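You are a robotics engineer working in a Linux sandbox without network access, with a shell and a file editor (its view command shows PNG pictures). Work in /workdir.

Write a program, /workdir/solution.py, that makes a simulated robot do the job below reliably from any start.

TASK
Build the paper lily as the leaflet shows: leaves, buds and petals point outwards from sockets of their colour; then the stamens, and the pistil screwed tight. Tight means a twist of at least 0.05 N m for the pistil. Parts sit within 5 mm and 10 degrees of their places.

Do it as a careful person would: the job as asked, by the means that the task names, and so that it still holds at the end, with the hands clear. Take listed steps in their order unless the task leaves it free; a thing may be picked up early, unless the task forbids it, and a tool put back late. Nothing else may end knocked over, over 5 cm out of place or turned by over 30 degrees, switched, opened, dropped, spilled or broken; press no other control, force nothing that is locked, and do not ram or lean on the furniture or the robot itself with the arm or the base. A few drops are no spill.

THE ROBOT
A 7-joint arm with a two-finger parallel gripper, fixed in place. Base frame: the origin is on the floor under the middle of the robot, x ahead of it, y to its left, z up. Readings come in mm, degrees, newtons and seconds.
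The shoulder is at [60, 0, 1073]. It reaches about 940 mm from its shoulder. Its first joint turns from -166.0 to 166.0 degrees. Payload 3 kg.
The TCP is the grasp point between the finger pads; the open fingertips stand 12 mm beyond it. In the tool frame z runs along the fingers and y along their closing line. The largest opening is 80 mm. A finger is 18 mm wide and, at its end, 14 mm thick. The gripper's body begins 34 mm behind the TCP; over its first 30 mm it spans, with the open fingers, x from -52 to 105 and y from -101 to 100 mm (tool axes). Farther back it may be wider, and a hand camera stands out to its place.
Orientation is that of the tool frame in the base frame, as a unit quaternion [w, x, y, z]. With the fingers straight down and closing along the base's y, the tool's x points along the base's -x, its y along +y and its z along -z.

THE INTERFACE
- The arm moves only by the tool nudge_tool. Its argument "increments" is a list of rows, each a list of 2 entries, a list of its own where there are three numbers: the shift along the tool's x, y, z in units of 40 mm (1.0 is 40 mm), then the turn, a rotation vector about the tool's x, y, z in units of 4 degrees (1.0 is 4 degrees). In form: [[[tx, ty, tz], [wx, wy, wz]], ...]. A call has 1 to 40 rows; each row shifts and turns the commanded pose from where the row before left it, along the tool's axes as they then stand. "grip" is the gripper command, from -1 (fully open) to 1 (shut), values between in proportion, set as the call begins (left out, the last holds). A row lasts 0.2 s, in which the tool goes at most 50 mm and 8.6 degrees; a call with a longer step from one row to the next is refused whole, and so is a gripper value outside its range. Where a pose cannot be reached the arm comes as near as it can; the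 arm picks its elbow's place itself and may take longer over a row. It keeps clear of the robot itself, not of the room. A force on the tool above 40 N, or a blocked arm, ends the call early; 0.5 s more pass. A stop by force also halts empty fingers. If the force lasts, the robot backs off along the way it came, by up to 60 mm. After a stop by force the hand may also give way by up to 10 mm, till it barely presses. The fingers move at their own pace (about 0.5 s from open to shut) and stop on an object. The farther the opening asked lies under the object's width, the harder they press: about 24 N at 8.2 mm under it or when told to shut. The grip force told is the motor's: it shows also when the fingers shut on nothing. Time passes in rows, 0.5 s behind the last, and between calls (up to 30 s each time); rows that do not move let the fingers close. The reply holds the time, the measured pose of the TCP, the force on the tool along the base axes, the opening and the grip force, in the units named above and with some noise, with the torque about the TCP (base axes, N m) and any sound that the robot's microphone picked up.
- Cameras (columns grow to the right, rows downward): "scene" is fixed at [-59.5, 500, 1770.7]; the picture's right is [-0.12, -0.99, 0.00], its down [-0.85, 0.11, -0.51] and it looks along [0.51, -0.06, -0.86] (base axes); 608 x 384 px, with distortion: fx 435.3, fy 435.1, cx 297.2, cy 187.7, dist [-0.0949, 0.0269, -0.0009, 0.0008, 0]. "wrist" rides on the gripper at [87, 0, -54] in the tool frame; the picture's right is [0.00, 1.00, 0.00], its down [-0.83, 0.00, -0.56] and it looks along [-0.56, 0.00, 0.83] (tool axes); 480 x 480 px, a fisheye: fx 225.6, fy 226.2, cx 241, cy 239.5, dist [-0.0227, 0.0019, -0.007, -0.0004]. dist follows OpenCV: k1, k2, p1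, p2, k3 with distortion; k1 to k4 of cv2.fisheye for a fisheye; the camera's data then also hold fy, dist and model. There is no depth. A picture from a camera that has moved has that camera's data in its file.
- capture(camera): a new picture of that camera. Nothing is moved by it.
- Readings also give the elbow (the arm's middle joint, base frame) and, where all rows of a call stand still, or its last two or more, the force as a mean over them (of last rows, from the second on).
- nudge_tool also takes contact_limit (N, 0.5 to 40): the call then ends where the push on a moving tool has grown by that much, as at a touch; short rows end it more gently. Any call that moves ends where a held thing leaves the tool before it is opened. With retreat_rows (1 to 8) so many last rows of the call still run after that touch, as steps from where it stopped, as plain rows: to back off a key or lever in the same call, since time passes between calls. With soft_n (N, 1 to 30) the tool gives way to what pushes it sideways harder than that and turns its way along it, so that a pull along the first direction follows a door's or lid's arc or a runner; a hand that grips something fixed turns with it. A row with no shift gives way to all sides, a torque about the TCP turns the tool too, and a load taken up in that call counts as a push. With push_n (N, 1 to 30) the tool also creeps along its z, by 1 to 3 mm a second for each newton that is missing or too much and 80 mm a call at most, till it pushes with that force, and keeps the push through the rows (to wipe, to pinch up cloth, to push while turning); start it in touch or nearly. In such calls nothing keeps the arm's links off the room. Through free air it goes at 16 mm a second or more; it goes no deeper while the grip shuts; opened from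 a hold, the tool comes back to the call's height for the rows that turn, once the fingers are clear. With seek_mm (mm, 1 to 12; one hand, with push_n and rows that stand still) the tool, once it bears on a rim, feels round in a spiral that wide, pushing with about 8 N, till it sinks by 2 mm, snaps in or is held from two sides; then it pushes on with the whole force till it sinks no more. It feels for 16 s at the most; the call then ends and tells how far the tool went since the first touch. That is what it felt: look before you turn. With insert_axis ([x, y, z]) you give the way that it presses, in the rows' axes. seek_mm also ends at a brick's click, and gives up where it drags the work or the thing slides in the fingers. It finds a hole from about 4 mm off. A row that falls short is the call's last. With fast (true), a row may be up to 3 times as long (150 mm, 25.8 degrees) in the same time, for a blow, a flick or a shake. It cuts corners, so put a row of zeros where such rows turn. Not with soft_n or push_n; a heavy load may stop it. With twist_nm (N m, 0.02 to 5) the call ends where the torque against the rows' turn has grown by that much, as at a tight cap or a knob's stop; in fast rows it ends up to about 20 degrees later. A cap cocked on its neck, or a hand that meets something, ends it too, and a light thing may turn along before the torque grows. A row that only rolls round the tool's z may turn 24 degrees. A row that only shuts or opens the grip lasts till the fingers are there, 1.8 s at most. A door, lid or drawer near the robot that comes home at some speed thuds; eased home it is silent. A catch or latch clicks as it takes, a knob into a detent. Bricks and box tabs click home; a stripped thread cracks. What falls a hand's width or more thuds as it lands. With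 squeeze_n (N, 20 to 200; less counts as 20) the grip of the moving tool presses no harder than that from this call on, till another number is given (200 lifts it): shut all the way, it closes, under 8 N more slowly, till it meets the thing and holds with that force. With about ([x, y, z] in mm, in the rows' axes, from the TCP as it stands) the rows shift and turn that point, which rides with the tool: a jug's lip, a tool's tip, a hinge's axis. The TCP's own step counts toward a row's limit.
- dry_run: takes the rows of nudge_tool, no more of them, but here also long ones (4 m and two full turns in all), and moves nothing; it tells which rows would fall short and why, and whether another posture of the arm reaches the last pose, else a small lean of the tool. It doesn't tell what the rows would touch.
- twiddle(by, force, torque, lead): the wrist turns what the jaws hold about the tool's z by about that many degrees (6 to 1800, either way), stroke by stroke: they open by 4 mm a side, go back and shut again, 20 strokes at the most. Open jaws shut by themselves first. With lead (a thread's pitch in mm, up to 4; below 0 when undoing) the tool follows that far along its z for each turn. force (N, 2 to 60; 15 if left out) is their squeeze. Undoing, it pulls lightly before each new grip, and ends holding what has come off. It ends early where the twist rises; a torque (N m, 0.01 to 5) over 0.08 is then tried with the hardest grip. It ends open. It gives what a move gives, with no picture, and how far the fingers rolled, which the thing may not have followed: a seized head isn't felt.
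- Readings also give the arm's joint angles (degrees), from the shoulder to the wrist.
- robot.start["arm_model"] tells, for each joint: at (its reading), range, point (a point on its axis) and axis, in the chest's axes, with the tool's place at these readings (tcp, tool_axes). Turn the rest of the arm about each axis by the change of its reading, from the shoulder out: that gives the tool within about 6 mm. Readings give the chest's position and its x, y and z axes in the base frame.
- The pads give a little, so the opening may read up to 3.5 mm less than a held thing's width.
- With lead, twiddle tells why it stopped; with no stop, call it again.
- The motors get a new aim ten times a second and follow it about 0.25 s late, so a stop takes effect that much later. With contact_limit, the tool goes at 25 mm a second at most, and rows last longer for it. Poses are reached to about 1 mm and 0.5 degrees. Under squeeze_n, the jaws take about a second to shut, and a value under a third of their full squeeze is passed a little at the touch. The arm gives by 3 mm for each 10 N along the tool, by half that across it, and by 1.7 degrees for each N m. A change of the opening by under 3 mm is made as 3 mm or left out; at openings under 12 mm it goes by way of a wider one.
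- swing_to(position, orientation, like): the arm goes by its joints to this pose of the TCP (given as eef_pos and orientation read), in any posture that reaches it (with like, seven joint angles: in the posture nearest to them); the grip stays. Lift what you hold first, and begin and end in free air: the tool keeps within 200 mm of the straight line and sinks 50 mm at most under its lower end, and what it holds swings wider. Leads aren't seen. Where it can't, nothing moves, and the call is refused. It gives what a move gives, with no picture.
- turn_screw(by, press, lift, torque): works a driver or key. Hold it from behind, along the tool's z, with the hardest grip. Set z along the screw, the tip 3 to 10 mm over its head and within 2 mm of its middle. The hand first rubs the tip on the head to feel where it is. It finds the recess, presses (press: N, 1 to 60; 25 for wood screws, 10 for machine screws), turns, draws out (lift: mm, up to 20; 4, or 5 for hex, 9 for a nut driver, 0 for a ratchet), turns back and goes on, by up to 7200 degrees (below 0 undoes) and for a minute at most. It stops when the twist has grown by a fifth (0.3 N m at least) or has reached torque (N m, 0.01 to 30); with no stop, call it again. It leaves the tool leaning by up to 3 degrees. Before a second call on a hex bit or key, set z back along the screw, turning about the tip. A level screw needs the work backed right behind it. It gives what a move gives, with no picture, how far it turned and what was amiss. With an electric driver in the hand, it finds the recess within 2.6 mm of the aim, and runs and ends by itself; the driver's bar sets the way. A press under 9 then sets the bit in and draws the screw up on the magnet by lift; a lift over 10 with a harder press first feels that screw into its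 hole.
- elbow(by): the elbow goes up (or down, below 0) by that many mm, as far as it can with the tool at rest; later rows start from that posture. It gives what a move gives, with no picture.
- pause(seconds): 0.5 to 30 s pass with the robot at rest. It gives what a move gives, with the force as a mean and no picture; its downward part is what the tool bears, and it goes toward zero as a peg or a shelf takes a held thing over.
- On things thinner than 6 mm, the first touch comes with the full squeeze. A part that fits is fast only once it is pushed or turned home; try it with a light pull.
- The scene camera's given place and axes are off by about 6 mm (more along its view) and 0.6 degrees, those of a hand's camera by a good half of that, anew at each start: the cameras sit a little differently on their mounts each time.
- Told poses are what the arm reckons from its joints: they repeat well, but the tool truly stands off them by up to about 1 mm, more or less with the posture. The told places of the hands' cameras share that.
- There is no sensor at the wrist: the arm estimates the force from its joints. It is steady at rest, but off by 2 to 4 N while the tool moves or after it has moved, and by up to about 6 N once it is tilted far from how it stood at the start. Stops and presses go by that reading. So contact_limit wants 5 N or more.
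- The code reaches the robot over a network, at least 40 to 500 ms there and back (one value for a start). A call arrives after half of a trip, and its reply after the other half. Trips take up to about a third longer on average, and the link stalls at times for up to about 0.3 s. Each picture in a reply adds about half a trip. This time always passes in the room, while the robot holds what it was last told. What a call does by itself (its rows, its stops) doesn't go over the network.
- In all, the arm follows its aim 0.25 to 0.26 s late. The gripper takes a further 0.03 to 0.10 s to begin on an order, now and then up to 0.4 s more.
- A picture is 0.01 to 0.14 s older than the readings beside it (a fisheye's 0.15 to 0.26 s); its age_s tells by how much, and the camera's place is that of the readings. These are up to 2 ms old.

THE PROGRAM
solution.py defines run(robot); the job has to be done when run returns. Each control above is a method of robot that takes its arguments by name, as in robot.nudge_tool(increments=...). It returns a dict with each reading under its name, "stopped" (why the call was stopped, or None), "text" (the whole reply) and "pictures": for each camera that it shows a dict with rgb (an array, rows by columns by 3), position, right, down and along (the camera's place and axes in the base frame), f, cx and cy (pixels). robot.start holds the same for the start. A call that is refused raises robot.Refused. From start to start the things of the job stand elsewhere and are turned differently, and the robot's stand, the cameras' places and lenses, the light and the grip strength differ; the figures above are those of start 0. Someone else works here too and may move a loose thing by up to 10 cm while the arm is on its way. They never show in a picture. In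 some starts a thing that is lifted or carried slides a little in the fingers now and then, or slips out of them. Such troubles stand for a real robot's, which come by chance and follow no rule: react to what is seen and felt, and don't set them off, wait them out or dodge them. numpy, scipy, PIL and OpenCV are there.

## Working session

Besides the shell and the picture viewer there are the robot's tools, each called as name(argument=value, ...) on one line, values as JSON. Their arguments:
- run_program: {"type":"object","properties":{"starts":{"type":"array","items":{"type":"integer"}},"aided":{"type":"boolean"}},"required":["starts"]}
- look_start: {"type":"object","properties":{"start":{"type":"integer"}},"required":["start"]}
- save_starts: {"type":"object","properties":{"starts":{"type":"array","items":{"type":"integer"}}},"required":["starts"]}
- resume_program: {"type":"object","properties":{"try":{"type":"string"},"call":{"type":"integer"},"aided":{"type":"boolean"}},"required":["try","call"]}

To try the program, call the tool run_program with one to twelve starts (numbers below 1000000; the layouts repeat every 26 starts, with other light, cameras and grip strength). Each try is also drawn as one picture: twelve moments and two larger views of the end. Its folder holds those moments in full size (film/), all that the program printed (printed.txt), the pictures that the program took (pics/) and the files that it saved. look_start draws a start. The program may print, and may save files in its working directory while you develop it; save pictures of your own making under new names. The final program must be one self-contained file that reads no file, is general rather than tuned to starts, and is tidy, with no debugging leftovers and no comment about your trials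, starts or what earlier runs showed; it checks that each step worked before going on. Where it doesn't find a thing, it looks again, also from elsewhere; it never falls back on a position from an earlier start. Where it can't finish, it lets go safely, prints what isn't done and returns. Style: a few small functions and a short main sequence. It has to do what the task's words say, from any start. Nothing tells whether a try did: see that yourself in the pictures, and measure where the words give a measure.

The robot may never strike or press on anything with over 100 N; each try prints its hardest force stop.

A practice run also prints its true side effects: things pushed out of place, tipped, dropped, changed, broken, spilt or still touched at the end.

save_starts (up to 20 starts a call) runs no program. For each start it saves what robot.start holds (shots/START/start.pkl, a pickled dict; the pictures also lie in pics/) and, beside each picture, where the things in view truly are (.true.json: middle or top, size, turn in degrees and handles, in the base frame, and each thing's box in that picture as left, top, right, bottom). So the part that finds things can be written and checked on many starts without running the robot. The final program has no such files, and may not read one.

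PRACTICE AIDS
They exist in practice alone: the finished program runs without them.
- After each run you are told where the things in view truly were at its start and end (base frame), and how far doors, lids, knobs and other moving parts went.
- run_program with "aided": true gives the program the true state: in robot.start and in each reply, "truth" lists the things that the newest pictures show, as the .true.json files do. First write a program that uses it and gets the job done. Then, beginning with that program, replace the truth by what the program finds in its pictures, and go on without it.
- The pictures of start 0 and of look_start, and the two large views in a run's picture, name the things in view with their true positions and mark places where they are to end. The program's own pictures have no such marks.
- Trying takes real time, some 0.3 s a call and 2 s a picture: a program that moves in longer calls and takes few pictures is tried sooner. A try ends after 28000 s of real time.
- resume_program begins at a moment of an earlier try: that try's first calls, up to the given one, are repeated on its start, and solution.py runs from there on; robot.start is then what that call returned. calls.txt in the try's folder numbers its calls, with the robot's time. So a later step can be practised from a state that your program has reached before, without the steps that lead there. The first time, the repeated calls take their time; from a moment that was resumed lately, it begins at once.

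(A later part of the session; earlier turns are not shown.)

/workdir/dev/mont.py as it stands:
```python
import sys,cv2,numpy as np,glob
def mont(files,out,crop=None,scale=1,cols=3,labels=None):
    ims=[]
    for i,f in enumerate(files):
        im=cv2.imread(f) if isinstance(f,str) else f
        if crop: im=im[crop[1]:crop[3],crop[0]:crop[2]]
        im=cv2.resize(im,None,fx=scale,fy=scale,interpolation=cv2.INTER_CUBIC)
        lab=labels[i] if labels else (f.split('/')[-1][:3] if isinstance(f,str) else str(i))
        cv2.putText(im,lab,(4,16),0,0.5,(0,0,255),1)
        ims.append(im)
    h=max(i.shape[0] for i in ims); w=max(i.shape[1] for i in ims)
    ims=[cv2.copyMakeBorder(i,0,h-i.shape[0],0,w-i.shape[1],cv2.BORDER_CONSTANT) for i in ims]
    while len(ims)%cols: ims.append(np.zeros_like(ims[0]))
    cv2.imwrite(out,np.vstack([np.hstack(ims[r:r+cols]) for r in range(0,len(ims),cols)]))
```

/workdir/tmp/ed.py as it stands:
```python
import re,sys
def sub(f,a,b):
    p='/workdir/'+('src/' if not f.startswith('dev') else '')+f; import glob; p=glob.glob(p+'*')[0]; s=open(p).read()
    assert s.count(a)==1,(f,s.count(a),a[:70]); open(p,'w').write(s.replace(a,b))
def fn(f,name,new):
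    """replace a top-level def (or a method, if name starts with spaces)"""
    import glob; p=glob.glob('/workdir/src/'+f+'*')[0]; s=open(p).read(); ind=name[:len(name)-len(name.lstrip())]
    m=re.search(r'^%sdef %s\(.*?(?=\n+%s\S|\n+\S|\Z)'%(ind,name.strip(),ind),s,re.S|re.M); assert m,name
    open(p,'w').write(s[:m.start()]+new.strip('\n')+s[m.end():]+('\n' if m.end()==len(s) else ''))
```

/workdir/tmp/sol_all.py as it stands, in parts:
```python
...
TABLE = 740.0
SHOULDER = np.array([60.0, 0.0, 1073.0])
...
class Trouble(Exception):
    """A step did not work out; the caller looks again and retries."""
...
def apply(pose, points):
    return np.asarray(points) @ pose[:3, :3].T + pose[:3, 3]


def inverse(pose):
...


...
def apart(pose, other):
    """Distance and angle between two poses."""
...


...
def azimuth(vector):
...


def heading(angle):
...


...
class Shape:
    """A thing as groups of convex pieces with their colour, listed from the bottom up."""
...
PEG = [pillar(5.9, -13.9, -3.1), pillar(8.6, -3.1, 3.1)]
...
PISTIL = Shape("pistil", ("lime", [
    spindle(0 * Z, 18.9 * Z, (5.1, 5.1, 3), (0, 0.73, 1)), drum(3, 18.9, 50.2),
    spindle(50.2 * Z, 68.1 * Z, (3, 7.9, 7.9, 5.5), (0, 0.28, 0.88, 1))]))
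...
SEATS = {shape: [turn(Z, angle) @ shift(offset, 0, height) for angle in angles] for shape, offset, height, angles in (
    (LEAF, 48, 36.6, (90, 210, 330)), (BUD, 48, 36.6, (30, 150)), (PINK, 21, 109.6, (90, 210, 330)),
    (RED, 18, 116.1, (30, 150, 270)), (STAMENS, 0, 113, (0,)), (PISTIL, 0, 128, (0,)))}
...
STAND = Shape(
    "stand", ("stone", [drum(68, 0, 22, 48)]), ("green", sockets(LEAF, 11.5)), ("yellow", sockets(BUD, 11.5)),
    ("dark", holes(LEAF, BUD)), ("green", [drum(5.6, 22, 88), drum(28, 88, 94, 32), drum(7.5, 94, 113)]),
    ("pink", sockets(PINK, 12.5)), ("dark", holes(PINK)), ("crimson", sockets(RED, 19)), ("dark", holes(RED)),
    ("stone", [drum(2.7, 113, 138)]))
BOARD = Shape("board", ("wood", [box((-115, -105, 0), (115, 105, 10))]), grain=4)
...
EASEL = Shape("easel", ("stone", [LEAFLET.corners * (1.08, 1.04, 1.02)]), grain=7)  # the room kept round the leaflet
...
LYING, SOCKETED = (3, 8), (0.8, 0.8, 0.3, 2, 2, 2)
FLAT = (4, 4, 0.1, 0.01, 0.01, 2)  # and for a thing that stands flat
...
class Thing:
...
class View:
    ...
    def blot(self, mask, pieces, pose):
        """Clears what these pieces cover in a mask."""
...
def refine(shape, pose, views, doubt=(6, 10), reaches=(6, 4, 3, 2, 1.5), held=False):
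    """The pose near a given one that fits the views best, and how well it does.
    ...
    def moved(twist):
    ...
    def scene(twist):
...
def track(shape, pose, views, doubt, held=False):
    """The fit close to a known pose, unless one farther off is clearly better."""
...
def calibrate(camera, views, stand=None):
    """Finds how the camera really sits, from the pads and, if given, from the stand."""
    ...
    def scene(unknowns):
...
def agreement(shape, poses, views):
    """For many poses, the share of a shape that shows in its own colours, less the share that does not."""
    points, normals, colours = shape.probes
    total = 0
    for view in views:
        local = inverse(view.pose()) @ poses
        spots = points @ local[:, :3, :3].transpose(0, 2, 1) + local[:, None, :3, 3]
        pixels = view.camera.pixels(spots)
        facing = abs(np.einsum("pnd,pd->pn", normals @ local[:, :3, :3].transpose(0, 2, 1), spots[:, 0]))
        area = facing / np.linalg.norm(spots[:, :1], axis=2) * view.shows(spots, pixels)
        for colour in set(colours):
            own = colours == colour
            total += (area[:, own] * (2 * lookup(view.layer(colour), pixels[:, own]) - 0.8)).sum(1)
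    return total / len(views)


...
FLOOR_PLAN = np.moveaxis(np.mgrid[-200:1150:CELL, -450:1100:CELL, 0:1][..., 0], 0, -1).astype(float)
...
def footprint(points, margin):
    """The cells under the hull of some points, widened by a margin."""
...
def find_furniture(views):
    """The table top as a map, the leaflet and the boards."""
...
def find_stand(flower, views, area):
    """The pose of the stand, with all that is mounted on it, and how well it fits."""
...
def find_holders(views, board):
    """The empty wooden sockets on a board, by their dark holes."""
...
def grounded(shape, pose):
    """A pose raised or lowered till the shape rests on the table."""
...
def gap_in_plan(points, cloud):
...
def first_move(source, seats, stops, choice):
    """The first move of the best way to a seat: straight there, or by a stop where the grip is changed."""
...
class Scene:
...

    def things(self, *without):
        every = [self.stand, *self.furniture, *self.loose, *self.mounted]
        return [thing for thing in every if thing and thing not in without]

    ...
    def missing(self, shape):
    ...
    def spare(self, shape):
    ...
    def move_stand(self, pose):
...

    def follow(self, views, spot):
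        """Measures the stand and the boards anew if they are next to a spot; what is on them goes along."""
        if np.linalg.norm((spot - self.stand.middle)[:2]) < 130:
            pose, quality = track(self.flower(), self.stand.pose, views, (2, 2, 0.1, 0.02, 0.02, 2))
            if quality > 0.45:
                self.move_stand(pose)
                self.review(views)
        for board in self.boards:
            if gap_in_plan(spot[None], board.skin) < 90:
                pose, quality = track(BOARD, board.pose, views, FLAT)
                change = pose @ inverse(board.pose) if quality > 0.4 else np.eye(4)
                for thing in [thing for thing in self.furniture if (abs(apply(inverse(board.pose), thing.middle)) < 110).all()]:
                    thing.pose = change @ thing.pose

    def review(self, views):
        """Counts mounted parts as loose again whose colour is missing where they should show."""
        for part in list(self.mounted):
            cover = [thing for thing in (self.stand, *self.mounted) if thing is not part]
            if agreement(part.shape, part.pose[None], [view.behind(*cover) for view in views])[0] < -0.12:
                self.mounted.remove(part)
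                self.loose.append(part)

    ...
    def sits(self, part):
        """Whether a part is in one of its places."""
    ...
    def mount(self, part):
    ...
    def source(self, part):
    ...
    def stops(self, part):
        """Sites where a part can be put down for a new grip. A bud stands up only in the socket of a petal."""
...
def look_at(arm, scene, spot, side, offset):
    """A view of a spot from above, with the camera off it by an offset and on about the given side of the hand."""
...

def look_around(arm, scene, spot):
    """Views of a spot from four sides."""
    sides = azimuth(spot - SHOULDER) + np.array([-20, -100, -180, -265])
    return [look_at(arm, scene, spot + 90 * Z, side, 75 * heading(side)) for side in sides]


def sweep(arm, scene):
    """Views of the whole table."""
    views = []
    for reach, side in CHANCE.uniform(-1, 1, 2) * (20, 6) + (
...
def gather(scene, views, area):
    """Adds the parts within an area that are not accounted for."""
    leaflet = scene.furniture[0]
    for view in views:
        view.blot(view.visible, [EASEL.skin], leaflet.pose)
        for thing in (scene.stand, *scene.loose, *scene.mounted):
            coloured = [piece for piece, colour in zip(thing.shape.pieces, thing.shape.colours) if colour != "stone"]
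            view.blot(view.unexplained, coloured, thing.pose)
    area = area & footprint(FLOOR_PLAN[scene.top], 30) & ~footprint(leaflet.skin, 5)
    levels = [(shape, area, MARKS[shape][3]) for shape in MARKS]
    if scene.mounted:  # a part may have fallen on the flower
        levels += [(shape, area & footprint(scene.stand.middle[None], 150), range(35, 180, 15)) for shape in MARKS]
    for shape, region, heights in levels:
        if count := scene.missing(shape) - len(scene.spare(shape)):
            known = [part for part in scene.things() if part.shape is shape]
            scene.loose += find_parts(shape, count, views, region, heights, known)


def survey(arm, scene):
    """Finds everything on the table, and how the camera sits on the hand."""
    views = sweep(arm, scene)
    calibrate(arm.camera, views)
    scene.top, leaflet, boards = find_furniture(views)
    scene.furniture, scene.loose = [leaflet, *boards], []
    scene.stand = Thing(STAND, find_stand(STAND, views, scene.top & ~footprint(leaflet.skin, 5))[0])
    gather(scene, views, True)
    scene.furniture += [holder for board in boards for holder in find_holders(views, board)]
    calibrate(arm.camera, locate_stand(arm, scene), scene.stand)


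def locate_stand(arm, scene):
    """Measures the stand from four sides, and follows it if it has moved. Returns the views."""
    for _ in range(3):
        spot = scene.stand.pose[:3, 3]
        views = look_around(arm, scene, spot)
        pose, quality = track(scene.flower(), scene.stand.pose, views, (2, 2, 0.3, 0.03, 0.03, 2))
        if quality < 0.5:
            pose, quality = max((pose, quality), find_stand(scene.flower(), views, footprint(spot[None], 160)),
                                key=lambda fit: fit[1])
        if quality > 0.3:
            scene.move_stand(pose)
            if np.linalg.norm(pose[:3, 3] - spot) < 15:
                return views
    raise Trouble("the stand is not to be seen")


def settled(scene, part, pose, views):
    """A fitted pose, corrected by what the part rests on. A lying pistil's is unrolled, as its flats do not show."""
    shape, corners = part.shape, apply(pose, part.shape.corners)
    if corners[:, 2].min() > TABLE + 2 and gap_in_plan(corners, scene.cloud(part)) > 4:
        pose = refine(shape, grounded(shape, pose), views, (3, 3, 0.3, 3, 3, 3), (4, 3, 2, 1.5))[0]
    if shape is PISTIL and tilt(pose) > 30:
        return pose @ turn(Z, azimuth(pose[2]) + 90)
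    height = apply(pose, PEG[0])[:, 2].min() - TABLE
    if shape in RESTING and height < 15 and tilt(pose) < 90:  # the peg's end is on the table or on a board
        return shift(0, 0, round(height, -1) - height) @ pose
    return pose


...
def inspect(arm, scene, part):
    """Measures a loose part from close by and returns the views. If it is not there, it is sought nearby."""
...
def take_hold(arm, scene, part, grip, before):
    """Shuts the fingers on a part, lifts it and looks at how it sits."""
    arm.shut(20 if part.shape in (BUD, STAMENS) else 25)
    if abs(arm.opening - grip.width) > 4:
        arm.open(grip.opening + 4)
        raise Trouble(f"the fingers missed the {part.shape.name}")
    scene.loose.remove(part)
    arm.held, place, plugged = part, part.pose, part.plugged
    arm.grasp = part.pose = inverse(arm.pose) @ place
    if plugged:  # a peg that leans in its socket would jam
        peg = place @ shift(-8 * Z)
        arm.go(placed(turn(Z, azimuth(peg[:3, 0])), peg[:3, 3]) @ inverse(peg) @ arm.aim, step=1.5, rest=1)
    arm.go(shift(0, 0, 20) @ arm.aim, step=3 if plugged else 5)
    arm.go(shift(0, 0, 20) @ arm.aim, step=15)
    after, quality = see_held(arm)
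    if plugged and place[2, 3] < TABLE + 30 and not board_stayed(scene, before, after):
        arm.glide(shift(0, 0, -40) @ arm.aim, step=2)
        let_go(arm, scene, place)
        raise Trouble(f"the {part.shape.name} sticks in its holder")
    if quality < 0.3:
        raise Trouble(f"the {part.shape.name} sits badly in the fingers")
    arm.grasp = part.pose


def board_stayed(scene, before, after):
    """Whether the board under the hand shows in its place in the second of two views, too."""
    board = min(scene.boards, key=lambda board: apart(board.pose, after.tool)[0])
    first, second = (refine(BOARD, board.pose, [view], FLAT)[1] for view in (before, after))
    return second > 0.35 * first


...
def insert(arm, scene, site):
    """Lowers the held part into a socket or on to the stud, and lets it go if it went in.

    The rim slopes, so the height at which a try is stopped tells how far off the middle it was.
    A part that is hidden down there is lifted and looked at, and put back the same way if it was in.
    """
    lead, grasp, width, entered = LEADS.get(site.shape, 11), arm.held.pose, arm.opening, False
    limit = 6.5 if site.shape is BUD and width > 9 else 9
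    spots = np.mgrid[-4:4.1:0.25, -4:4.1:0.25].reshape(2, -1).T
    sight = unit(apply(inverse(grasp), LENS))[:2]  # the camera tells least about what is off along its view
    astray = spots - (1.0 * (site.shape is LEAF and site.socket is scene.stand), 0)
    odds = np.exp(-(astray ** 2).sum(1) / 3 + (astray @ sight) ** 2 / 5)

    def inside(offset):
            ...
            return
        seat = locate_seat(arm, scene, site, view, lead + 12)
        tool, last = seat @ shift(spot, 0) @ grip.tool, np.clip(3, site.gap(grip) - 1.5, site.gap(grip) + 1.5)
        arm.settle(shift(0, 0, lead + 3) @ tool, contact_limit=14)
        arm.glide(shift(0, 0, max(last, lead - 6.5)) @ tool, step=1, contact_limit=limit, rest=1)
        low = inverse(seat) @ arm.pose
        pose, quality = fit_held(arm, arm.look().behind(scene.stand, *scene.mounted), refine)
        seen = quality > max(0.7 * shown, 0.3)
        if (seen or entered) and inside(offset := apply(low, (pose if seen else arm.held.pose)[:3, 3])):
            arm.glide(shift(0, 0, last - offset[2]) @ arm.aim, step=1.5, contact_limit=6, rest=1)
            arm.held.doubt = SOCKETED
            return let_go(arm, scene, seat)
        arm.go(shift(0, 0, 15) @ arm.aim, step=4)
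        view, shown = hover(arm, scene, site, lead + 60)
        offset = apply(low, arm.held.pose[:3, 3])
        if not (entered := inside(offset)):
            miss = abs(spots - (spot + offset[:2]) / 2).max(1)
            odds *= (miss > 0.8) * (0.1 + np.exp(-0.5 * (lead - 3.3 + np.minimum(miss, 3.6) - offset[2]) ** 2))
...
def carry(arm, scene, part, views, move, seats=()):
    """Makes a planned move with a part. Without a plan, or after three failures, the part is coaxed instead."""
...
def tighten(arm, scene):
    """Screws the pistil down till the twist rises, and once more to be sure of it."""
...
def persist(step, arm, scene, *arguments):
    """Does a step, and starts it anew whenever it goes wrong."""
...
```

```bash
cd /workdir; ls -t tmp/*.py | head -5; cat $(ls -t tmp/*.py | head -1); cat dev/lib.py | head -40
```

```text
tmp/sol_all.py
tmp/t27.py
tmp/t26.py
tmp/drop.py
tmp/t25.py
"""Builds the paper lily. Lengths are in mm, angles in degrees, poses are 4 x 4 matrices."""
from contextlib import suppress
from copy import copy
from dataclasses import dataclass, field, replace
from functools import cached_property, lru_cache
from itertools import chain, product

import cv2
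import numpy as np
from scipy import ndimage
from scipy.spatial import ConvexHull, cKDTree
from scipy.spatial.transform import Rotation

TABLE = 740.0
SHOULDER = np.array([60.0, 0.0, 1073.0])
MAST = np.array([-160.0, 165.0])  # the pole on the robot's plate
X, Y, Z = np.eye(3)
CHANCE = np.random.default_rng(0)  # makes a second try differ from the first


class Trouble(Exception):
    """A step did not work out; the caller looks again and retries."""


# ---------------------------------------------------------------- poses

def unit(vector):
    return np.asarray(vector, float) / np.linalg.norm(vector)


def shift(*offset):
    pose = np.eye(4)
    pose[:3, 3] = np.hstack(offset)
    return pose


def turn(axis, angle):
    pose = np.eye(4)
    pose[:3, :3] = cv2.Rodrigues(np.radians(angle) * np.asarray(axis, float))[0]
    return pose


def apply(pose, points):
    return np.asarray(points) @ pose[:3, :3].T + pose[:3, 3]


def inverse(pose):
    return np.linalg.inv(pose)


def placed(pose, position):
    """The orientation of a pose at another position."""
    return shift(np.asarray(position) - pose[:3, 3]) @ pose


def twisted(pose, twist):
    """A pose shifted by twist[:3] and turned about its own origin by twist[3:]."""
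    return placed(turn(twist[3:], 1) @ pose, pose[:3, 3] + twist[:3])


def pivoted(pivot, axis, angle):
    """A turn about an axis through a point."""
    return shift(pivot) @ turn(axis, angle) @ shift(-pivot)


def difference(pose, other):
    """The twist that takes a pose to another."""
    rotation = Rotation.from_matrix(other[:3, :3] @ pose[:3, :3].T)
    return np.r_[other[:3, 3] - pose[:3, 3], rotation.as_rotvec(degrees=True)]


def apart(pose, other):
    """Distance and angle between two poses."""
    return np.linalg.norm(difference(pose, other).reshape(2, 3), axis=1)


def tilt(pose):
    return np.degrees(np.arccos(np.clip(pose[2, 2], -1, 1)))


def azimuth(vector):
    return np.degrees(np.arctan2(vector[1], vector[0]))


def heading(angle):
    return turn(Z, angle)[:3, 0]


def radius(position):
    return np.linalg.norm((position - SHOULDER)[..., :2], axis=-1)


def downward(camera_side, lean=0.0):
    """A tool that points down, leaning its fingers towards the camera's side."""
    return turn(Z, camera_side) @ turn(Y, -lean) @ turn(X, 180)



# ---------------------------------------------------------------- shapes

def box(low, high):
    return np.array(list(product(*zip(low, high))), float)


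def pillar(width, bottom, top):
    return box((-width / 2, -width / 2, bottom), (width / 2, width / 2, top))


def prism(outline, left, right):
    """A body with the given outline in x and z."""
    return np.array([(x, y, z) for x, z in outline for y in (left, right)], float)


def spindle(start, end, radii, stations=(0, 1), sides=12):
    """A round body with the given radii at fractions of its length."""
    along = np.subtract(end, start)
    across = unit(np.cross(along, (0.1, 1, 0.01)))
    ring = np.array([turn(unit(along), 360 * side / sides)[:3, :3] @ across for side in range(sides)])
    return np.vstack([start + station * along + size * ring for station, size in np.broadcast(stations, radii)])


def drum(size, bottom, top, sides=16):
    return spindle(bottom * Z, top * Z, size, sides=sides)


def blade(root, length, slope, belly, widths, lifts):
    """The facets of a bent sheet that grows along x, with its rims lifted."""
    stations = [0, 6, 14, 25, 37, 50, 62, 74, 84, 93, 100]
    angles = np.radians(np.polyval(slope, (np.arange(101) + 0.5) / 100))
    ahead = np.outer(np.cos(angles), X) + np.outer(np.sin(angles), Z)
    spine = root + (np.cumsum(ahead, 0) - ahead)[stations] * length / 100
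    sideways = np.outer([*widths, 0.3], Y)
    upwards = np.cross(ahead[stations], Y) * np.c_[[*lifts, 0]]
    section = ((-1, 1), (-0.5, belly), (0, 0), (0.5, belly), (1, 1))
    grid = np.stack([spine + side * sideways + lift * upwards for side, lift in section], 1)
    return [grid[i:i + 2, j:j + 2].reshape(4, 3) for i in range(10) for j in range(4)]


class Shape:
    """A thing as groups of convex pieces with their colour, listed from the bottom up."""

    def __init__(self, name, *groups, grain=1.5):
        self.name, self.layers, self.grain = name, groups, grain
        self.colours = np.array([colour for colour, pieces in groups for _ in pieces])
        self.groups = np.array([index + 1 for index, (_, pieces) in enumerate(groups) for _ in pieces])
        self.pieces = [piece for _, pieces in groups for piece in pieces]
        self.corners = np.vstack(self.pieces)

    @cached_property
    def facets(self):
        """Triangles, their normals scaled by the area that they can show, and their colours."""
        triangles, shares, colours = [], [], []
        for piece, colour in zip(self.pieces, self.colours):
            faces = [[0, 1, 2], [1, 2, 3]] if len(piece) == 4 else ConvexHull(piece).simplices
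            triangles += list(piece[faces])
            shares += [0.5 if len(piece) == 4 else 0.25] * len(faces)
            colours += [colour] * len(faces)
        a, b, c = np.swapaxes(triangles, 0, 1)
        return np.array(triangles), np.cross(b - a, c - a) * np.c_[shares], np.array(colours)

    @cached_property
    def probes(self):
        """A few points spread evenly over the surface, with their normals, scaled to a total of 1, and their colours."""
        triangles, normals, colours = self.facets
        areas = np.linalg.norm(normals, axis=1)
        picks = np.searchsorted(np.cumsum(areas), np.linspace(0.002, 0.998, 200) * areas.sum())
        points = np.einsum("nk,nkd->nd", np.random.default_rng(0).dirichlet([1, 1, 1], 200), triangles[picks])
        return points, normals[picks] / areas[picks, None] / 200, colours[picks]

    @cached_property
    def skin(self):
        """Points all over the surface, for checking clearances."""
        points = []
        for a, b, c in self.facets[0]:
            steps = int(np.linalg.norm([b - a, c - a, c - b], axis=1).max() / self.grain) + 1
            i, j = np.triu_indices(steps + 1)
            points.append(a + np.outer(i / steps, b - a) + np.outer(1 - j / steps, c - a))
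        points = np.vstack(points)
        return points[np.unique(np.round(points / self.grain), axis=0, return_index=True)[1]]

    @cached_property
    def middle(self):
        return self.probes[0].mean(0)


# Parts have their origin in the collar above the peg, x towards their tip and z up along the peg.
PEG = [pillar(5.9, -13.9, -3.1), pillar(8.6, -3.1, 3.1)]
LEAF = Shape("leaf", ("green", PEG + blade(
    (4.5, 0, 0.6), 106.9, (-46.7, 26.4, 11.6), 0.4, (4.3, 7.6, 10.4, 13.3, 15.0, 15.4, 14.0, 11.3, 7.9, 3.7),
    (3.0, 4.8, 6.7, 7.3, 8.7, 9.6, 9.3, 5.8, 4.4, 2.6))))
PINK = Shape("pink petal", ("pink", PEG + blade(
    (2.3, 0, 0.7), 97.0, (-10.2, -28.6, 29.8), 0.3, (2.4, 8.3, 13.1, 17.7, 21.6, 22.9, 20.8, 17.1, 12.4, 6.5),
    (0.7, 1.5, 2.5, 3.1, 3.2, 5.2, 5.0, 3.3, 2.5, 1.3))))
RED = Shape("red petal", ("red", PEG + blade(
    (3.0, 0, 0.8), 96.3, (-60.6, 4.0, 34.5), 0.2, (4.0, 8.9, 14.1, 19.4, 24.3, 27.1, 25.1, 20.4, 15.1, 7.7),
    (1.1, 2.2, 3.8, 5.1, 5.6, 7.5, 8.3, 5.8, 4.0, 2.3))))
BUD = Shape(
    "bud", ("lime", [spindle((0.4, 0, 2), (8.2, 0, 9.5), 2.2), spindle((8.2, 0, 9.5), (31.2, 0, 16.5), 2.2)]),
    ("yellow", PEG + [spindle((31.2, 0, 16.5), (82.8, 0, 33), (1.2, 3.5, 6.5, 7.7, 8.9, 8.5, 7.9, 5.8, 4.0, 0.8),
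                              (0, 0.06, 0.15, 0.28, 0.42, 0.56, 0.7, 0.82, 0.92, 1))]))
STAMENS = Shape("stamen ring", ("lime", [drum(7, 0, 12.7)]), ("orange", [
    apply(turn(Z, angle), spindle((21, -5.9, 49.7), (21, 5.9, 49.7), 2.1, sides=6)) for angle in range(0, 360, 60)]))
PISTIL = Shape("pistil", ("lime", [
    spindle(0 * Z, 18.9 * Z, (5.1, 5.1, 3), (0, 0.73, 1)), drum(3, 18.9, 50.2),
    spindle(50.2 * Z, 68.1 * Z, (3, 7.9, 7.9, 5.5), (0, 0.28, 0.88, 1))]))

# Where the parts end, in the frame of the stand, in the leaflet's order.
SEATS = {shape: [turn(Z, angle) @ shift(offset, 0, height) for angle in angles] for shape, offset, height, angles in (
    (LEAF, 48, 36.6, (90, 210, 330)), (BUD, 48, 36.6, (30, 150)), (PINK, 21, 109.6, (90, 210, 330)),
    (RED, 18, 116.1, (30, 150, 270)), (STAMENS, 0, 113, (0,)), (PISTIL, 0, 128, (0,)))}

# The pitch with which a part lies on the table, the right way up.
RESTING = {LEAF: 17, PINK: 20, RED: 24}
# The attitudes in which the other parts stay put.
STEADY = {BUD: [turn(X, 80), turn(X, -80), turn(Y, 27)], STAMENS: [np.eye(4)], PISTIL: [np.eye(4)]}
# How far above its seat a part meets the stud; pegs meet their socket's rim 11 mm above it.
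LEADS = {STAMENS: 25, PISTIL: 10}


def sockets(shape, depth):
    return [apply(seat, pillar(11.3, -3.1 - depth, -3.1)) for seat in SEATS[shape]]


def holes(*shapes):
    return [apply(seat, pillar(6.8, -3.2, -3.1)) for shape in shapes for seat in SEATS[shape]]


STAND = Shape(
    "stand", ("stone", [drum(68, 0, 22, 48)]), ("green", sockets(LEAF, 11.5)), ("yellow", sockets(BUD, 11.5)),
    ("dark", holes(LEAF, BUD)), ("green", [drum(5.6, 22, 88), drum(28, 88, 94, 32), drum(7.5, 94, 113)]),
    ("pink", sockets(PINK, 12.5)), ("dark", holes(PINK)), ("crimson", sockets(RED, 19)), ("dark", holes(RED)),
    ("stone", [drum(2.7, 113, 138)]))
BOARD = Shape("board", ("wood", [box((-115, -105, 0), (115, 105, 10))]), grain=4)
HOLDER = Shape("holder", ("wood", [pillar(11.3, -14.1, -3.1)]), ("dark", [pillar(6.8, -3.2, -3.1)]))
LEAFLET = Shape("leaflet", ("stone", [prism([(-96, 0), (96, 0), (0, 268)], -210, 210)]))
EASEL = Shape("easel", ("stone", [LEAFLET.corners * (1.08, 1.04, 1.02)]), grain=7)  # the room kept round the leaflet


# How far a pose may be off, in mm and degrees, for a part that lies about and for one that was put into a socket.
LYING, SOCKETED = (3, 8), (0.8, 0.8, 0.3, 2, 2, 2)
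FLAT = (4, 4, 0.1, 0.01, 0.01, 2)  # and for a thing that stands flat


@dataclass(eq=False)
class Thing:
    shape: Shape
    pose: np.ndarray
    doubt: tuple = LYING
    barred: list = field(default_factory=list)  # the grips that have failed on it

    @property
    def middle(self):
        return apply(self.pose, self.shape.middle)

    @property
    def skin(self):
        return apply(self.pose, self.shape.skin)

    @property
    def plugged(self):
        """Whether it stands with its peg in a socket."""
        return self.shape not in LEADS and tilt(self.pose) < 10

    @property
    def grips(self):
        return [grip for grip in grips(self.shape) if grip not in self.barred]


def both_fingers(opening, *pieces):
    return [(piece + opening / 2 * Y) * (1, side, 1) for piece in pieces for side in (1, -1)]


PAD = np.array([(-9.3, -5.2), (9.3, -5.2), (9.3, 8.26), (5.4, 12.16), (-5.4, 12.16), (-9.3, 8.26)])


def pads(opening):
    """The black pads as the camera sees them, in the tool frame."""
    pad = np.vstack([prism(PAD, 0.84, 9), prism(PAD * 0.946 + (0, 0.19), 0, 0)])
    return Shape("pads", ("dark", both_fingers(opening, pad)))


def knuckles(opening):
    links = [((8, -5.2), (14.5, -5.2), (14, -18), (26, -18)), ((14, -18), (27, -18), (11, -24), (11, -35), (27, -35))]
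    return both_fingers(opening, *(np.array([(x, y, z) for x in (-10, 10) for y, z in link]) for link in links))


def screen(opening):
    """The parts of the hand that block the camera's view."""
    body = [prism([(21, -35.7), (28, -100)], y, y + 20) for y in range(-100, 100, 20)]
    return both_fingers(opening, prism(PAD, 0, 14)) + knuckles(opening) + body


def fingers(opening):
    return both_fingers(opening, box((-9, 0, -6), (9, 14, 12.2))) + knuckles(opening)


FINGERTIPS = Shape("fingertips", ("dark", fingers(0)[:2]))
LENS = (87, 0, -54)
# The rest of the hand: body, connector, camera, the camera's bracket, flange and wrist.
PALM = [np.vstack([box((-x, -y, z), (x, y, -60)) for x, y, z in (
            (21, 60, -34.7), (13, 92, -34.7), (15, 98, -39.5), (20, 102, -48), (28, 102, -100))]),
        box((-52, -17, -82), (-25, 17, -45)), prism([(100, -53), (116, -72), (93, -87), (77, -68)], -15, 15),
        prism([(25, -92), (80, -67), (88, -82), (25, -110)], -6, 6), drum(40, -115, -100, 8), drum(52, -270, -115, 8)]


# ---------------------------------------------------------------- pictures

# Typical values of log(blue / green) and log(red / green) under white light.
HUES = {"table": [(0.11, -0.13), (0.0, -0.13)], "white": [(0, 0), (-0.08, 0.04)],
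        "wood": [(-0.2, 0.05), (-0.22, 0.16), (-0.38, 0.2)], "yellow": [(-0.5, 0.03), (-0.7, 0.1)],
        "green": [(-0.55, -0.4), (-0.3, -0.3)], "lime": [(-0.38, -0.13), (-0.22, -0.12)],
        "pink": [(0.11, 0.11), (0.18, 0.35), (0, 0.25)], "red": [(0.22, 0.7), (0, 0.6)],
        "orange": [(-0.42, 0.45), (-0.25, 0.35)]}
# How far each hue speaks for a colour.
COLOURS = {"table": {"table": 1}, "wood": {"wood": 1}, "stone": {"white": 1}, "crimson": {"red": 1},
           "orange": {"orange": 1, "pink": 0.8, "red": 0.6, "wood": 0.3}, "green": {"green": 1, "lime": 0.8}, "lime": {"lime": 1, "green": 0.9, "yellow": 0.4},
           "yellow": {"yellow": 1, "lime": 0.4}, "pink": {"pink": 1, "white": 0.5},
           "red": {"red": 1, "pink": 0.6, "white": 0.35}, "blush": {"pink": 1, "red": -2}}


@lru_cache
def palette(colour):
    """How much each chroma looks like a colour, as a table."""
    chromas = np.moveaxis(np.mgrid[-64:64, -64:64], 0, -1) / 50
    nearness = {name: sum(np.exp(-((chromas - hue) ** 2).sum(-1) / 0.007) for hue in hues)
                for name, hues in HUES.items()}
    likeness = sum(share * nearness[name] for name, share in COLOURS[colour].items()) / sum(nearness.values())
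    return likeness.astype(np.float32)


def lookup(layer, pixels):
    flat = np.float32(pixels).reshape(-1, pixels.shape[-2], 2)
    return cv2.remap(layer, flat, None, cv2.INTER_LINEAR).reshape(pixels.shape[:-1] + layer.shape[2:])


class Camera:
    """The fisheye on the wrist."""
    NEAREST = 21  # it shows nothing that is closer

    def __init__(self, picture, tool):
        self.focus, self.centre = np.array([[picture["f"], picture["fy"]], [picture["cx"], picture["cy"]]])
        self.lens = [*picture["dist"][::-1], 1]
        told = shift(picture["position"])
        told[:3, :3] = Rotation.from_matrix(np.c_[picture["right"], picture["down"], picture["along"]]).as_matrix()
        self.mount = inverse(tool) @ told
        white = np.median(picture["rgb"][420:460, 200:280], axis=(0, 1))  # the gripper's body
        self.gain = np.float32(white[1] / white)
        rows, columns = np.indices(picture["rgb"].shape[:2])
        self.open = np.float32(np.hypot(columns - self.centre[0], rows - self.centre[1]) < self.focus[0])
< truncated lines 355-1599 >
...ite.put(grip) < np.inf else np.inf

    def rests():
        part = Thing(arm.held.shape, placed(downward(0) @ arm.held.pose, arm.pose[:3, 3]))
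        yield from sorted(scene.rests(part), key=cost)
    grip = held_grip(arm)
    for site in chain(sites, rests()):
        if cost(site) < np.inf:
            (insert if site.socket else lay)(arm, scene, site)
            if not arm.held:
                return
            grip = held_grip(arm)
    raise Trouble(f"there is no place for the {arm.held.shape.name}")


def way_aside(scene, part):
    """The best move of a part to a roomy place on the table."""
    return best_move(scene.source(part), list(scene.rests(part)), part.grips)


def awkwardness(scene, part, pose):
    """How poorly a part would lie in a pose: hard to grip, far off, hemmed in, or near the table's edge."""
    site, middle = Site(part.shape, pose, scene.cloud(part), scene.joints), apply(pose, part.shape.middle)
    grip = min([20] + [grip.cost + site.take(grip) for grip in grips(part.shape) if grip.cost < 15])
    inland = ndimage.distance_transform_edt(scene.top)[cell_of(middle)] * CELL
    return (grip + max(radius(pose[:3, 3]) - 750, 0) / 8 + max(radius(middle) - 750, 0) / 20 + max(50 - inland, 0) / 3
            - min(gap_in_plan(site.others[site.others[:, 2] > site.skin[:, 2].min() + 3], site.skin), 30) / 4)


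def swings(scene, part):
    """The free ways to swing a lying part round, best first: the point it turns on, the one to push, and the angle."""
    cloud, skin, root = scene.cloud(part), thinned(part.skin, 3), part.pose[:3, 3]
    spans = np.linalg.norm(skin - root, axis=1)
    belly, tip = skin[np.where(spans > 25, skin[:, 2], np.inf).argmin()], skin[spans.argmax()]
    levers = [(belly, root), (root, belly)] + [(belly, tip)] * int(np.linalg.norm(tip - belly) > 35)
    obstacles = cKDTree(cloud[cloud[:, 2] > skin[:, 2].min() + 3])

    def room(pivot, angle):
        return obstacles.query(apply(pivoted(pivot, Z, angle), skin), distance_upper_bound=5)[0].min()
    free = [(pivot, end, side * angle) for (pivot, end), side, angle in product(levers, (1, -1), (20, 35, 60, 90, 120))
            if min(room(pivot, side * step) for step in range(5, angle + 1, 5)) > min(room(pivot, 0), 4) - 2]
    return sorted(free, key=lambda way: awkwardness(scene, part, pivoted(way[0], Z, way[2]) @ part.pose)
                  + abs(way[2]) / 40 + CHANCE.uniform(0, 2))


def stroke(arm, scene, part, swing, pusher, opening):
    """The tool's way for a swing, or None. The pusher, given as points in the tool frame, keeps low down."""
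    (pivot, end, angle), cloud, skin = swing, thinned(scene.cloud(part), 3), part.skin
    trees, point = {False: cKDTree(cloud), True: cKDTree(skin)}, pusher[pusher[:, 2] > pusher[:, 2].max() - 1].mean(0)

    def free(tool, of_part=False):
        return (trees[of_part].query(apply(tool, pusher), distance_upper_bound=3)[0].min() > 1.5 + of_part
                and slack(tool, opening, skin if of_part else cloud, 0) >= 0)
    leans = (0, 20, 35, 46) if opening else (0, 15)  # leaning fingers would sweep the whole part along
    for share, lean, swivel, height in product((0.92, 0.75), leans, (0, 30, -30, 60, -60, 90, -90), (2, 7, 12)):
        spot = pivot + share * (end - pivot)
        tool = downward(azimuth(spot - SHOULDER) + swivel, lean)
        tool = placed(tool, np.r_[(spot - apply(tool, point))[:2], TABLE + height - apply(tool, pusher)[:, 2].min()])
        arc = [shift(apply(pivoted(pivot, Z, step * np.sign(angle)), spot) - spot) @ tool for step in range(-70, 130, 5)]
        first = next((index for index in range(14, -1, -1) if free(arc[index], True)), 14)
        path = arc[first:first + abs(angle) // 5 + 2]
        if first < 14 and all(stretch(tool) < 708 and free(tool) for tool in path) and all(
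                free(shift(0, 0, 30) @ tool) and within_reach(arm, tool, cloud) for tool in (path[0], path[-1])):
            return path
    return None


def push(arm, scene, part, swing, path):
    """Swings a part by a gentle stroke."""
    travel(arm, scene, shift(0, 0, 35) @ path[0])
    arm.settle(shift(0, 0, 20) @ path[0])
    arm.glide(path[0], step=3, contact_limit=6)
    arm.glide(*path[1:], step=4, contact_limit=10)
    arm.glide(shift(path[-2][:3, 3] - path[-1][:3, 3]) @ arm.aim, shift(0, 0, 35) @ arm.aim, step=8)
    part.pose = pivoted(swing[0], Z, swing[2]) @ part.pose


def rake(arm, scene, part, swing, pistil):
    """Swings a part that is too far off for the fingers with the foot of the pistil."""
    views, move = inspect(arm, scene, pistil), way_aside(scene, pistil)
    if not move.grip:
        return coax(arm, scene, pistil)
    pick(arm, scene, pistil, move.grip, views)
    if path := stroke(arm, scene, part, swing, pistil.skin, arm.opening):
        push(arm, scene, part, swing, path)
    put(arm, scene, [move.target])


def coax(arm, scene, part):
    """Frees a part that no grip fits: takes a neighbour away, or swings the part so that it lies more handily."""
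    for other in scene.loose:
        if other is not part and gap_in_plan(other.skin, part.skin) < 15 and way_aside(scene, other).grip:
            views = inspect(arm, scene, other)
            if (move := way_aside(scene, other)).grip:
                return carry(arm, scene, other, views, move)
    for swing in swings(scene, part) if not part.plugged else ():
        if path := stroke(arm, scene, part, swing, FINGERTIPS.skin, 0):
            arm.open(0)
            push(arm, scene, part, swing, path)
            return arm.open(30)
        for pistil in scene.spare(PISTIL) if part.shape is not PISTIL else ():
            if stroke(arm, scene, part, swing, apply(inverse(grips(PISTIL)[0].tool), PISTIL.skin), 16):
                return rake(arm, scene, part, swing, pistil)
    raise Trouble(f"the {part.shape.name} lies where the hand cannot get at it")


def carry(arm, scene, part, views, move, seats=()):
    """Makes a planned move with a part. Without a plan, or after three failures, the part is coaxed instead."""
    part.barred.append(move.grip)
    if not move.grip or len(part.barred) % 4 == 0:
        return coax(arm, scene, part)
    if move.target.socket in scene.furniture:
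        check_holder(arm, scene, move.target)
    pick(arm, scene, part, move.grip, views)
    put(arm, scene, [move.target, *seats])
    part.barred.clear()


# ---------------------------------------------------------------- making room

def clear(arm, scene, taken_up):
    """Sets aside the loose parts that would lie under or close beside what taken_up(shape) stands for."""
    def in_the_way(part):
        if np.linalg.norm(part.middle - scene.stand.pose[:3, 3]) > 280:
            return False
        ghost = thinned(np.vstack([taken_up(part.shape) + 6 * way for way in (X, -X, Y, -Y, -Z)]), 3)
        source = Site(part.shape, part.pose, np.vstack([scene.cloud(part), ghost]), arm.joints)
        return cKDTree(ghost).query(part.skin)[0].min() < 6 or not best_move(source, list(scene.rests(part)), grips(part.shape)).grip
    for _ in range(10):
        part = next(filter(in_the_way, scene.loose), None)
        if part:
            views = inspect(arm, scene, part)
            if in_the_way(part):
                carry(arm, scene, part, views, way_aside(scene, part))


def clear_flower(arm, scene):
    """Makes room for the flower: each part has to be free once those that go on before it are mounted."""
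    order = list(SEATS)
    clear(arm, scene, lambda shape: scene.finished(order[:order.index(shape)]))


def handicap(scene, pose):
    """How awkward the leaves' seats are for the arm with the stand in a pose."""
    furniture = np.vstack([thing.skin for thing in scene.furniture])
    if gap_in_plan(apply(pose, STAND.corners), furniture) < 5:
        return np.inf
    cloud, total = np.vstack([furniture, apply(pose, STAND.skin)]), 0
    for seat in SEATS[LEAF]:
        site = Site(LEAF, pose @ seat, cloud, scene.joints, scene.stand)
        flat = (grip for grip in grips(LEAF) if grip.cost < 1.5 and site.put(grip) < np.inf and site.effort(grip) < 9)
        total += min((site.strain(grip) for grip in flat), default=10)
    return total


def shift_stand(arm, scene, home):
    """Sets the stand a little nearer and turns it a little, if the arm cannot serve all its sockets otherwise."""
    if handicap(scene, scene.stand.pose) < 1:
        return
    inward = -heading(azimuth(home[:3, 3] - SHOULDER))
    goal = min((shift(turn(Z, side)[:3, :3] @ inward * distance) @ home @ turn(Z, angle)
                for distance, side, angle in product((20, 42), (0, 40, -40), (0, 13, -13, 26, -26))),
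               key=lambda pose: handicap(scene, pose) + apart(home, pose).sum() / 100)
    clear(arm, scene, lambda shape: apply(goal, STAND.skin))
    cloud = thinned(scene.cloud(scene.stand), 6)
    pinches = [turn(Z, yaw) @ shift(0, 1.5, 108.5) @ downward(side) for yaw in (0, 120, 240) for side in (0, 180)]
    pinch = next((pinch for pinch in pinches if all(
        slack(pose @ pinch, 62, cloud) > 5 and within_reach(arm, pose @ pinch, cloud)
        for pose in (scene.stand.pose, goal))), None)
    if pinch is None:
        return
    arm.open(62)
    travel(arm, scene, shift(0, 0, 50) @ scene.stand.pose @ pinch)
    if refine(STAND, scene.stand.pose, [arm.look()], (1.5, 1))[1] < 0.3 or arm.glide(
            scene.stand.pose @ pinch, step=4, contact_limit=8):
        raise Trouble("the stand is not under the fingers")
    arm.shut(40)
    arm.glide(shift(0, 0, 4) @ arm.aim, shift(0, 0, 4) @ goal @ pinch, goal @ pinch, step=2, rest=2)
    scene.move_stand(arm.pose @ inverse(pinch))
    arm.open(62)
    arm.go(shift(0, 0, 50) @ arm.aim, step=10)
    locate_stand(arm, scene)


# ---------------------------------------------------------------- the job

def advance(arm, scene, shape):
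    """Looks at the handiest part of a shape, and makes the next move with it unless it is in its seat."""
    if len(scene.spare(shape)) < scene.missing(shape):
        gather(scene, sweep(arm, scene) + look_around(arm, scene, scene.stand.middle), True)
    if not scene.spare(shape):
        raise Trouble(f"no {shape.name} is to be seen")
    part = min(scene.spare(shape), key=lambda part: (
        part.doubt != SOCKETED, len(part.barred) // 3, np.linalg.norm(part.middle - arm.pose[:3, 3])))
    views = inspect(arm, scene, part)
    if scene.sits(part):
        return scene.mount(part)
    seats = scene.seats(part)
    carry(arm, scene, part, views, first_move(scene.source(part), seats, scene.stops(part), part.grips), seats)


def build(arm, scene):
    """Mounts the parts in the leaflet's order."""
    for _ in range(70):
        shape = next(filter(scene.missing, SEATS), None)
        if shape is None:
            return
        persist(advance, arm, scene, shape)
    raise Trouble(f"the {shape.name} does not get to its seat")


def tighten(arm, scene):
    """Screws the pistil down till the twist rises, and once more to be sure of it."""
    pistil = scene.mounted[-1]
    inspect(arm, scene, pistil)
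    cloud = thinned(scene.cloud(), 6)
    tools = (placed(downward(azimuth(pistil.middle - SHOULDER) + swivel), apply(pistil.pose, 67 * Z))
             for swivel in (0, 45, -45, 90, -90, 180))
    tool = next((tool for tool in tools if within_reach(arm, tool, cloud)), None)
    if tool is None:
        raise Trouble("the pistil is out of reach")
    arm.open(30)
    travel(arm, scene, shift(0, 0, HOVER) @ tool)
    arm.settle(tool, contact_limit=8)
    stops = 0
    for _ in range(6):
        stops = stops + 1 if "torque" in (arm.call("twiddle", by=720, force=15, torque=0.08, lead=1) or "") else 0
        if stops == 2:
            break
    arm.aim = arm.pose
    arm.open(30)
    arm.go(shift(0, 0, HOVER) @ arm.aim, step=10)
    if stops < 2:
        raise Trouble("the pistil does not get tight")


def free_hand(arm, scene):
    """Gets the hand empty and clear after a step went wrong."""
    if arm.held and arm.opening < 3:
        give_up(arm, scene, grounded(arm.held.shape, arm.pose @ arm.held.pose))
    arm.glide(shift(0, 0, 30) @ arm.aim, step=10)
    if arm.held:
        put(arm, scene, [])


def persist(step, arm, scene, *arguments):
    """Does a step, and starts it anew whenever it goes wrong."""
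    for attempt in range(10):
        try:
            if attempt:
                free_hand(arm, scene)
            if attempt and scene.stand:
                locate_stand(arm, scene)
            return step(arm, scene, *arguments)
        except Trouble as trouble:
            reason = trouble
    raise reason


def run(robot):
    arm = Arm(robot)
    scene = Scene(arm.joints)
    try:
        persist(survey, arm, scene)
        with suppress(Trouble):
            persist(shift_stand, arm, scene, scene.stand.pose)
            persist(clear_flower, arm, scene)
        build(arm, scene)
        persist(tighten, arm, scene)
    except Trouble as trouble:
        left = [f"{scene.missing(shape)} x {shape.name}" for shape in SEATS if scene.missing(shape)]
        print(f"Stopped: {trouble}. Not done: {', '.join(left + ['tightening the pistil'])}.")
    with suppress(Trouble):
        free_hand(arm, scene)
import sys,pickle,time,glob,os
src=''.join(open(f).read() for f in sorted(glob.glob('/workdir/src/p*.py')))
open('/workdir/tmp/sol_all.py','w').write(src)
exec(compile(src,'/workdir/tmp/sol_all.py','exec'))
from mont import mont
np.set_printoptions(linewidth=200,precision=2,suppress=True)
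def eul(p): return np.r_[p[:3,3],Rotation.from_matrix(p[:3,:3]).as_euler('ZYX',degrees=True)].round(1)
def ypr(pos,*a):
    p=shift(pos); p[:3,:3]=Rotation.from_euler('ZYX',a,degrees=True).as_matrix(); return p
def tool_of(r):
    p=shift(r['eef_pos']); p[:3,:3]=Rotation.from_quat(np.roll(r['orientation'],-1)).as_matrix(); return p
def loadn(n,cal=True):
    d=pickle.load(open(f'/workdir/data/s{n}.pkl','rb')); cam=Camera(d['start']['pictures']['wrist'],tool_of(d['start']))
    mk=lambda:[View(cam,v['pic']['rgb'],v['tool'],v['opening']) for v in d['views']]
    if cal: calibrate(cam,mk()[1:4])
    truth={}
    for v in d['views']:
        for t in v['truth']: truth[(t['name'],tuple(np.round(np.array(t['centre'])[:2])))]=t
    return cam,mk(),list(truth.values())
def draw(view,items,size=300,pad=14,box=None):
    px=[view.camera.pixels(apply(inverse(view.pose())@p,view.camera.outline(s,inverse(view.pose())@p)[0])) for s,p in items]
    x=np.vstack(px); b=px[0] if box is None else np.array(box); b=np.clip(b,0,480); m=(b.min(0)+b.max(0))/2; K=size/((b.max(0)-b.min(0)).max()+pad)
    im=view.image*(.6+.4*view.visible[...,None])
    im=cv2.warpAffine(np.uint8(im.clip(0,255))[...,::-1].copy(),np.array([[K,0,size/2-K*m[0]],[0,K,size/2-K*m[1]]]),(size,size),flags=cv2.INTER_CUBIC)
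    for u in (x-m)*K+size/2: cv2.circle(im,(int(round(u[0])),int(round(u[1]))),1 if K>3 else 0,(255,0,0),-1)
    return im
```

```bash
cd /workdir; wc -l tmp/t27.py; head -c 1800 tmp/t27.py
```

```text
8 tmp/t27.py
import sys; sys.path.insert(0,'dev')
from show import *
d,view=load('042_start86'); S=scene_at(d,1603); B=S.boards[0]; last=None
for i,v in enumerate(d['views']):
    if i%2 or np.linalg.norm(v['tool'][:2,3]-B.pose[:2,3])>330: continue
    V=view(i); px=V.pixels(B.skin); vis=lookup(V.visible,px[::20]).mean()
    if vis>.6:
        q=refine(BOARD,B.pose,[V],FLAT)[1]; print('v%d c%d %.1f;'%(i,v['call'],q),end=' ')
```

```bash
cd /workdir; cp -r src tmp/src_v7; cat > tmp/e.py <<'EOF'
from ed import *
sub('p6','''        if (seen or entered) and inside(offset := apply(low, (pose if seen else arm.held.pose)[:3, 3])):
''','''        offset = apply(low, (pose if seen else arm.held.pose)[:3, 3])
        if inside(offset) and (seen or entered or site.socket is not scene.stand):
''')
sub('p6','''    A part that is hidden down there is lifted and looked at, and put back the same way if it was in.
''','''    A part that is hidden down in the flower is lifted and looked at, and put back the same way if it was in.
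''')
fn('p6','board_stayed','''
def board_stayed(scene, part, before, after):
    """Whether the board stayed behind: it shows in its place in two views, or the part's peg shows bare."""
    board = min(scene.boards, key=lambda board: apart(board.pose, after.tool)[0])
    first, second = (refine(BOARD, board.pose, [view], np.divide(FLAT, 4))[1] for view in (before, after))
    peg = Shape("peg", (part.shape.colours[-1], PEG[:1]))
    return second > first * (0.8 - agreement(peg, (after.tool @ part.pose)[None], [after])[0])
''')
sub('p6','not board_stayed(scene, before, after)','not board_stayed(scene, part, before, after)')
fn('p6','look_around','''
def look_around(arm, scene, spot):
    """Views of a spot from four sides, as far as the hand gets there."""
    views = []
    for side in azimuth(spot - SHOULDER) + np.array([-20, -100, -180, -265]):
        with suppress(Trouble):
            views.append(look_at(arm, scene, spot + 90 * Z, side, 75 * heading(side)))
    return views or sweep(arm, scene)
''')
fn('p6','survey','''
def survey(arm, scene):
    """Finds the furniture, and all else on the table that is not accounted for."""
    views = sweep(arm, scene)
    if not scene.stand:
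        calibrate(arm.camera, views)
    scene.top, leaflet, boards = find_furniture(views)
    scene.furniture = [leaflet, *boards]
    scene.stand = scene.stand or Thing(STAND, find_stand(STAND, views, scene.bare)[0])
    gather(scene, views + (locate_stand(arm, scene) if scene.mounted else []), True)
    scene.furniture += [holder for board in boards for holder in find_holders(views, board)]
''')
fn('p6','locate_stand','''
def locate_stand(arm, scene):
    """Measures the stand from four sides, and follows it if it has moved. Returns the views."""
    for _ in range(4):
        spot, flower = scene.stand.pose[:3, 3], scene.flower()
        views = look_around(arm, scene, spot)
        pose, quality = track(flower, scene.stand.pose, views, (2, 2, 0.3, 0.03, 0.03, 2))
        if quality < 0.5:
            found = find_stand(flower, views, footprint(spot[None], 160))
            pose, quality = found if found[1] > quality else (pose, quality)
        scene.move_stand(pose if quality > 0.3 else find_stand(flower, sweep(arm, scene), scene.bare)[0])
        if quality > 0.3 and np.linalg.norm(pose[:3, 3] - spot) < 15:
            return views
    raise Trouble("the stand is not to be seen")
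''')
sub('p6','''    leaflet = scene.furniture[0]
    for view in views:
        view.blot(view.visible, [EASEL.skin], leaflet.pose)
''','''    for view in views:
        view.blot(view.visible, [EASEL.skin], scene.furniture[0].pose)
''')
sub('p6','''    area = area & footprint(FLOOR_PLAN[scene.top], 30) & ~footprint(leaflet.skin, 5)
''','''    area = area & scene.bare
''')
sub('p5','''    def things(self, *without):''','''    @property
    def bare(self):
        """The table as a map, with what may jut out over its edge and without the leaflet."""
        return footprint(FLOOR_PLAN[self.top], 30) & ~footprint(self.furniture[0].skin, 5)

    def things(self, *without):''')
fn('p5','    follow','''
    def follow(self, views, spot):
        """Measures the stand and the boards anew if they are next to a spot; what is on them goes along."""
        if np.linalg.norm((spot - self.stand.middle)[:2]) < 130:
            pose, quality = track(self.flower(), self.stand.pose, views, (2, 2, 0.1, 0.02, 0.02, 2))
            if quality > 0.45:
                self.move_stand(pose)
                self.review(views)
        for board in self.boards:
            if gap_in_plan(spot[None], board.skin) < 90:
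                pose, quality = track(BOARD, board.pose, views, FLAT)
                if quality < 0.15:
                    self.furniture.remove(board)
                elif quality > 0.4:
                    self.move_board(board, pose)
''')
sub('p5','''    def follow(self, views, spot):''','''    def move_board(self, board, pose):
        back = inverse(board.pose)
        for thing in self.furniture:
            if (abs(apply(back, thing.middle)) < 110).all():
                thing.pose = pose @ back @ thing.pose

    def follow(self, views, spot):''')
sub('p5','''            cover = [thing for thing in (self.stand, *self.mounted) if thing is not part]
''','''            cover = self.things(part, *self.furniture)
''')
sub('p6','''        pose = refine(shape, grounded(shape, pose), views, (3, 3, 0.3, 3, 3, 3), (4, 3, 2, 1.5))[0]
''','''        lower, quality = refine(shape, grounded(shape, pose), views, (3, 3, 0.3, 3, 3, 3), (4, 3, 2, 1.5))
        pose = lower if quality > 0.4 else pose
''')
sub('p6','''    board = min(scene.boards, key=lambda board: apart(board.pose, after.tool)[0])
''','''    board = min(scene.boards, key=lambda board: apart(board.pose, after.tool)[0])
''')
sub('p6','if plugged and place[2, 3] < TABLE + 30 and not','if plugged and place[2, 3] < TABLE + 30 and scene.boards and not')
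fn('p7','advance','''
def advance(arm, scene, shape):
    """Looks at the handiest part of a shape, and makes the next move with it unless it is in its seat."""
    if len(scene.spare(shape)) < scene.missing(shape) or len(scene.boards) < 2:
        survey(arm, scene)
    if not scene.spare(shape):
        raise Trouble(f"no {shape.name} is to be seen")
    part = min(scene.spare(shape), key=lambda part: (
        part.doubt != SOCKETED, len(part.barred) // 3, np.linalg.norm(part.middle - arm.pose[:3, 3])))
    views = inspect(arm, scene, part)
    if scene.sits(part):
        if shape is PISTIL:
            tighten(arm, scene, part)
        return scene.mount(part)
    seats = scene.seats(part)
    carry(arm, scene, part, views, first_move(scene.source(part), seats, scene.stops(part), part.grips), seats)
''')
fn('p7','build','''
def build(arm, scene):
    """Mounts the parts in the leaflet's order, and looks the flower over at the end."""
    for _ in range(120):
        if not any(map(scene.missing, SEATS)):
            scene.review(persist(locate_stand, arm, scene))
        shape = next(filter(scene.missing, SEATS), None)
        if shape is None:
            return
        persist(advance, arm, scene, shape)
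    raise Trouble(f"the {shape.name} does not get to its seat")
''')
sub('p7','''def tighten(arm, scene):
    """Screws the pistil down till the twist rises, and once more to be sure of it."""
    pistil = scene.mounted[-1]
    inspect(arm, scene, pistil)
''','''def tighten(arm, scene, pistil):
    """Screws the pistil down till the twist rises, and once more to be sure of it."""
''')
sub('p7','''        persist(survey, arm, scene)
''','''        persist(survey, arm, scene)
        calibrate(arm.camera, persist(locate_stand, arm, scene), scene.stand)
''')
sub('p7','''        persist(tighten, arm, scene)
''','')
sub('p7','''{', '.join(left + ['tightening the pistil'])}''','''{', '.join(left) or 'the last look'}''')
EOF
cd tmp && python3 e.py && cd .. && ./mk && grep -n "find_stand(" src/*.py
```

```text
1983 solution.py
src/p2_vision.py:347:def find_stand(flower, views, area):
src/p6_moves.py:132:    scene.stand = scene.stand or Thing(STAND, find_stand(STAND, views, scene.bare)[0])
src/p6_moves.py:144:            found = find_stand(flower, views, footprint(spot[None], 160))
src/p6_moves.py:146:        scene.move_stand(pose if quality > 0.3 else find_stand(flower, sweep(arm, scene), scene.bare)[0])
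```

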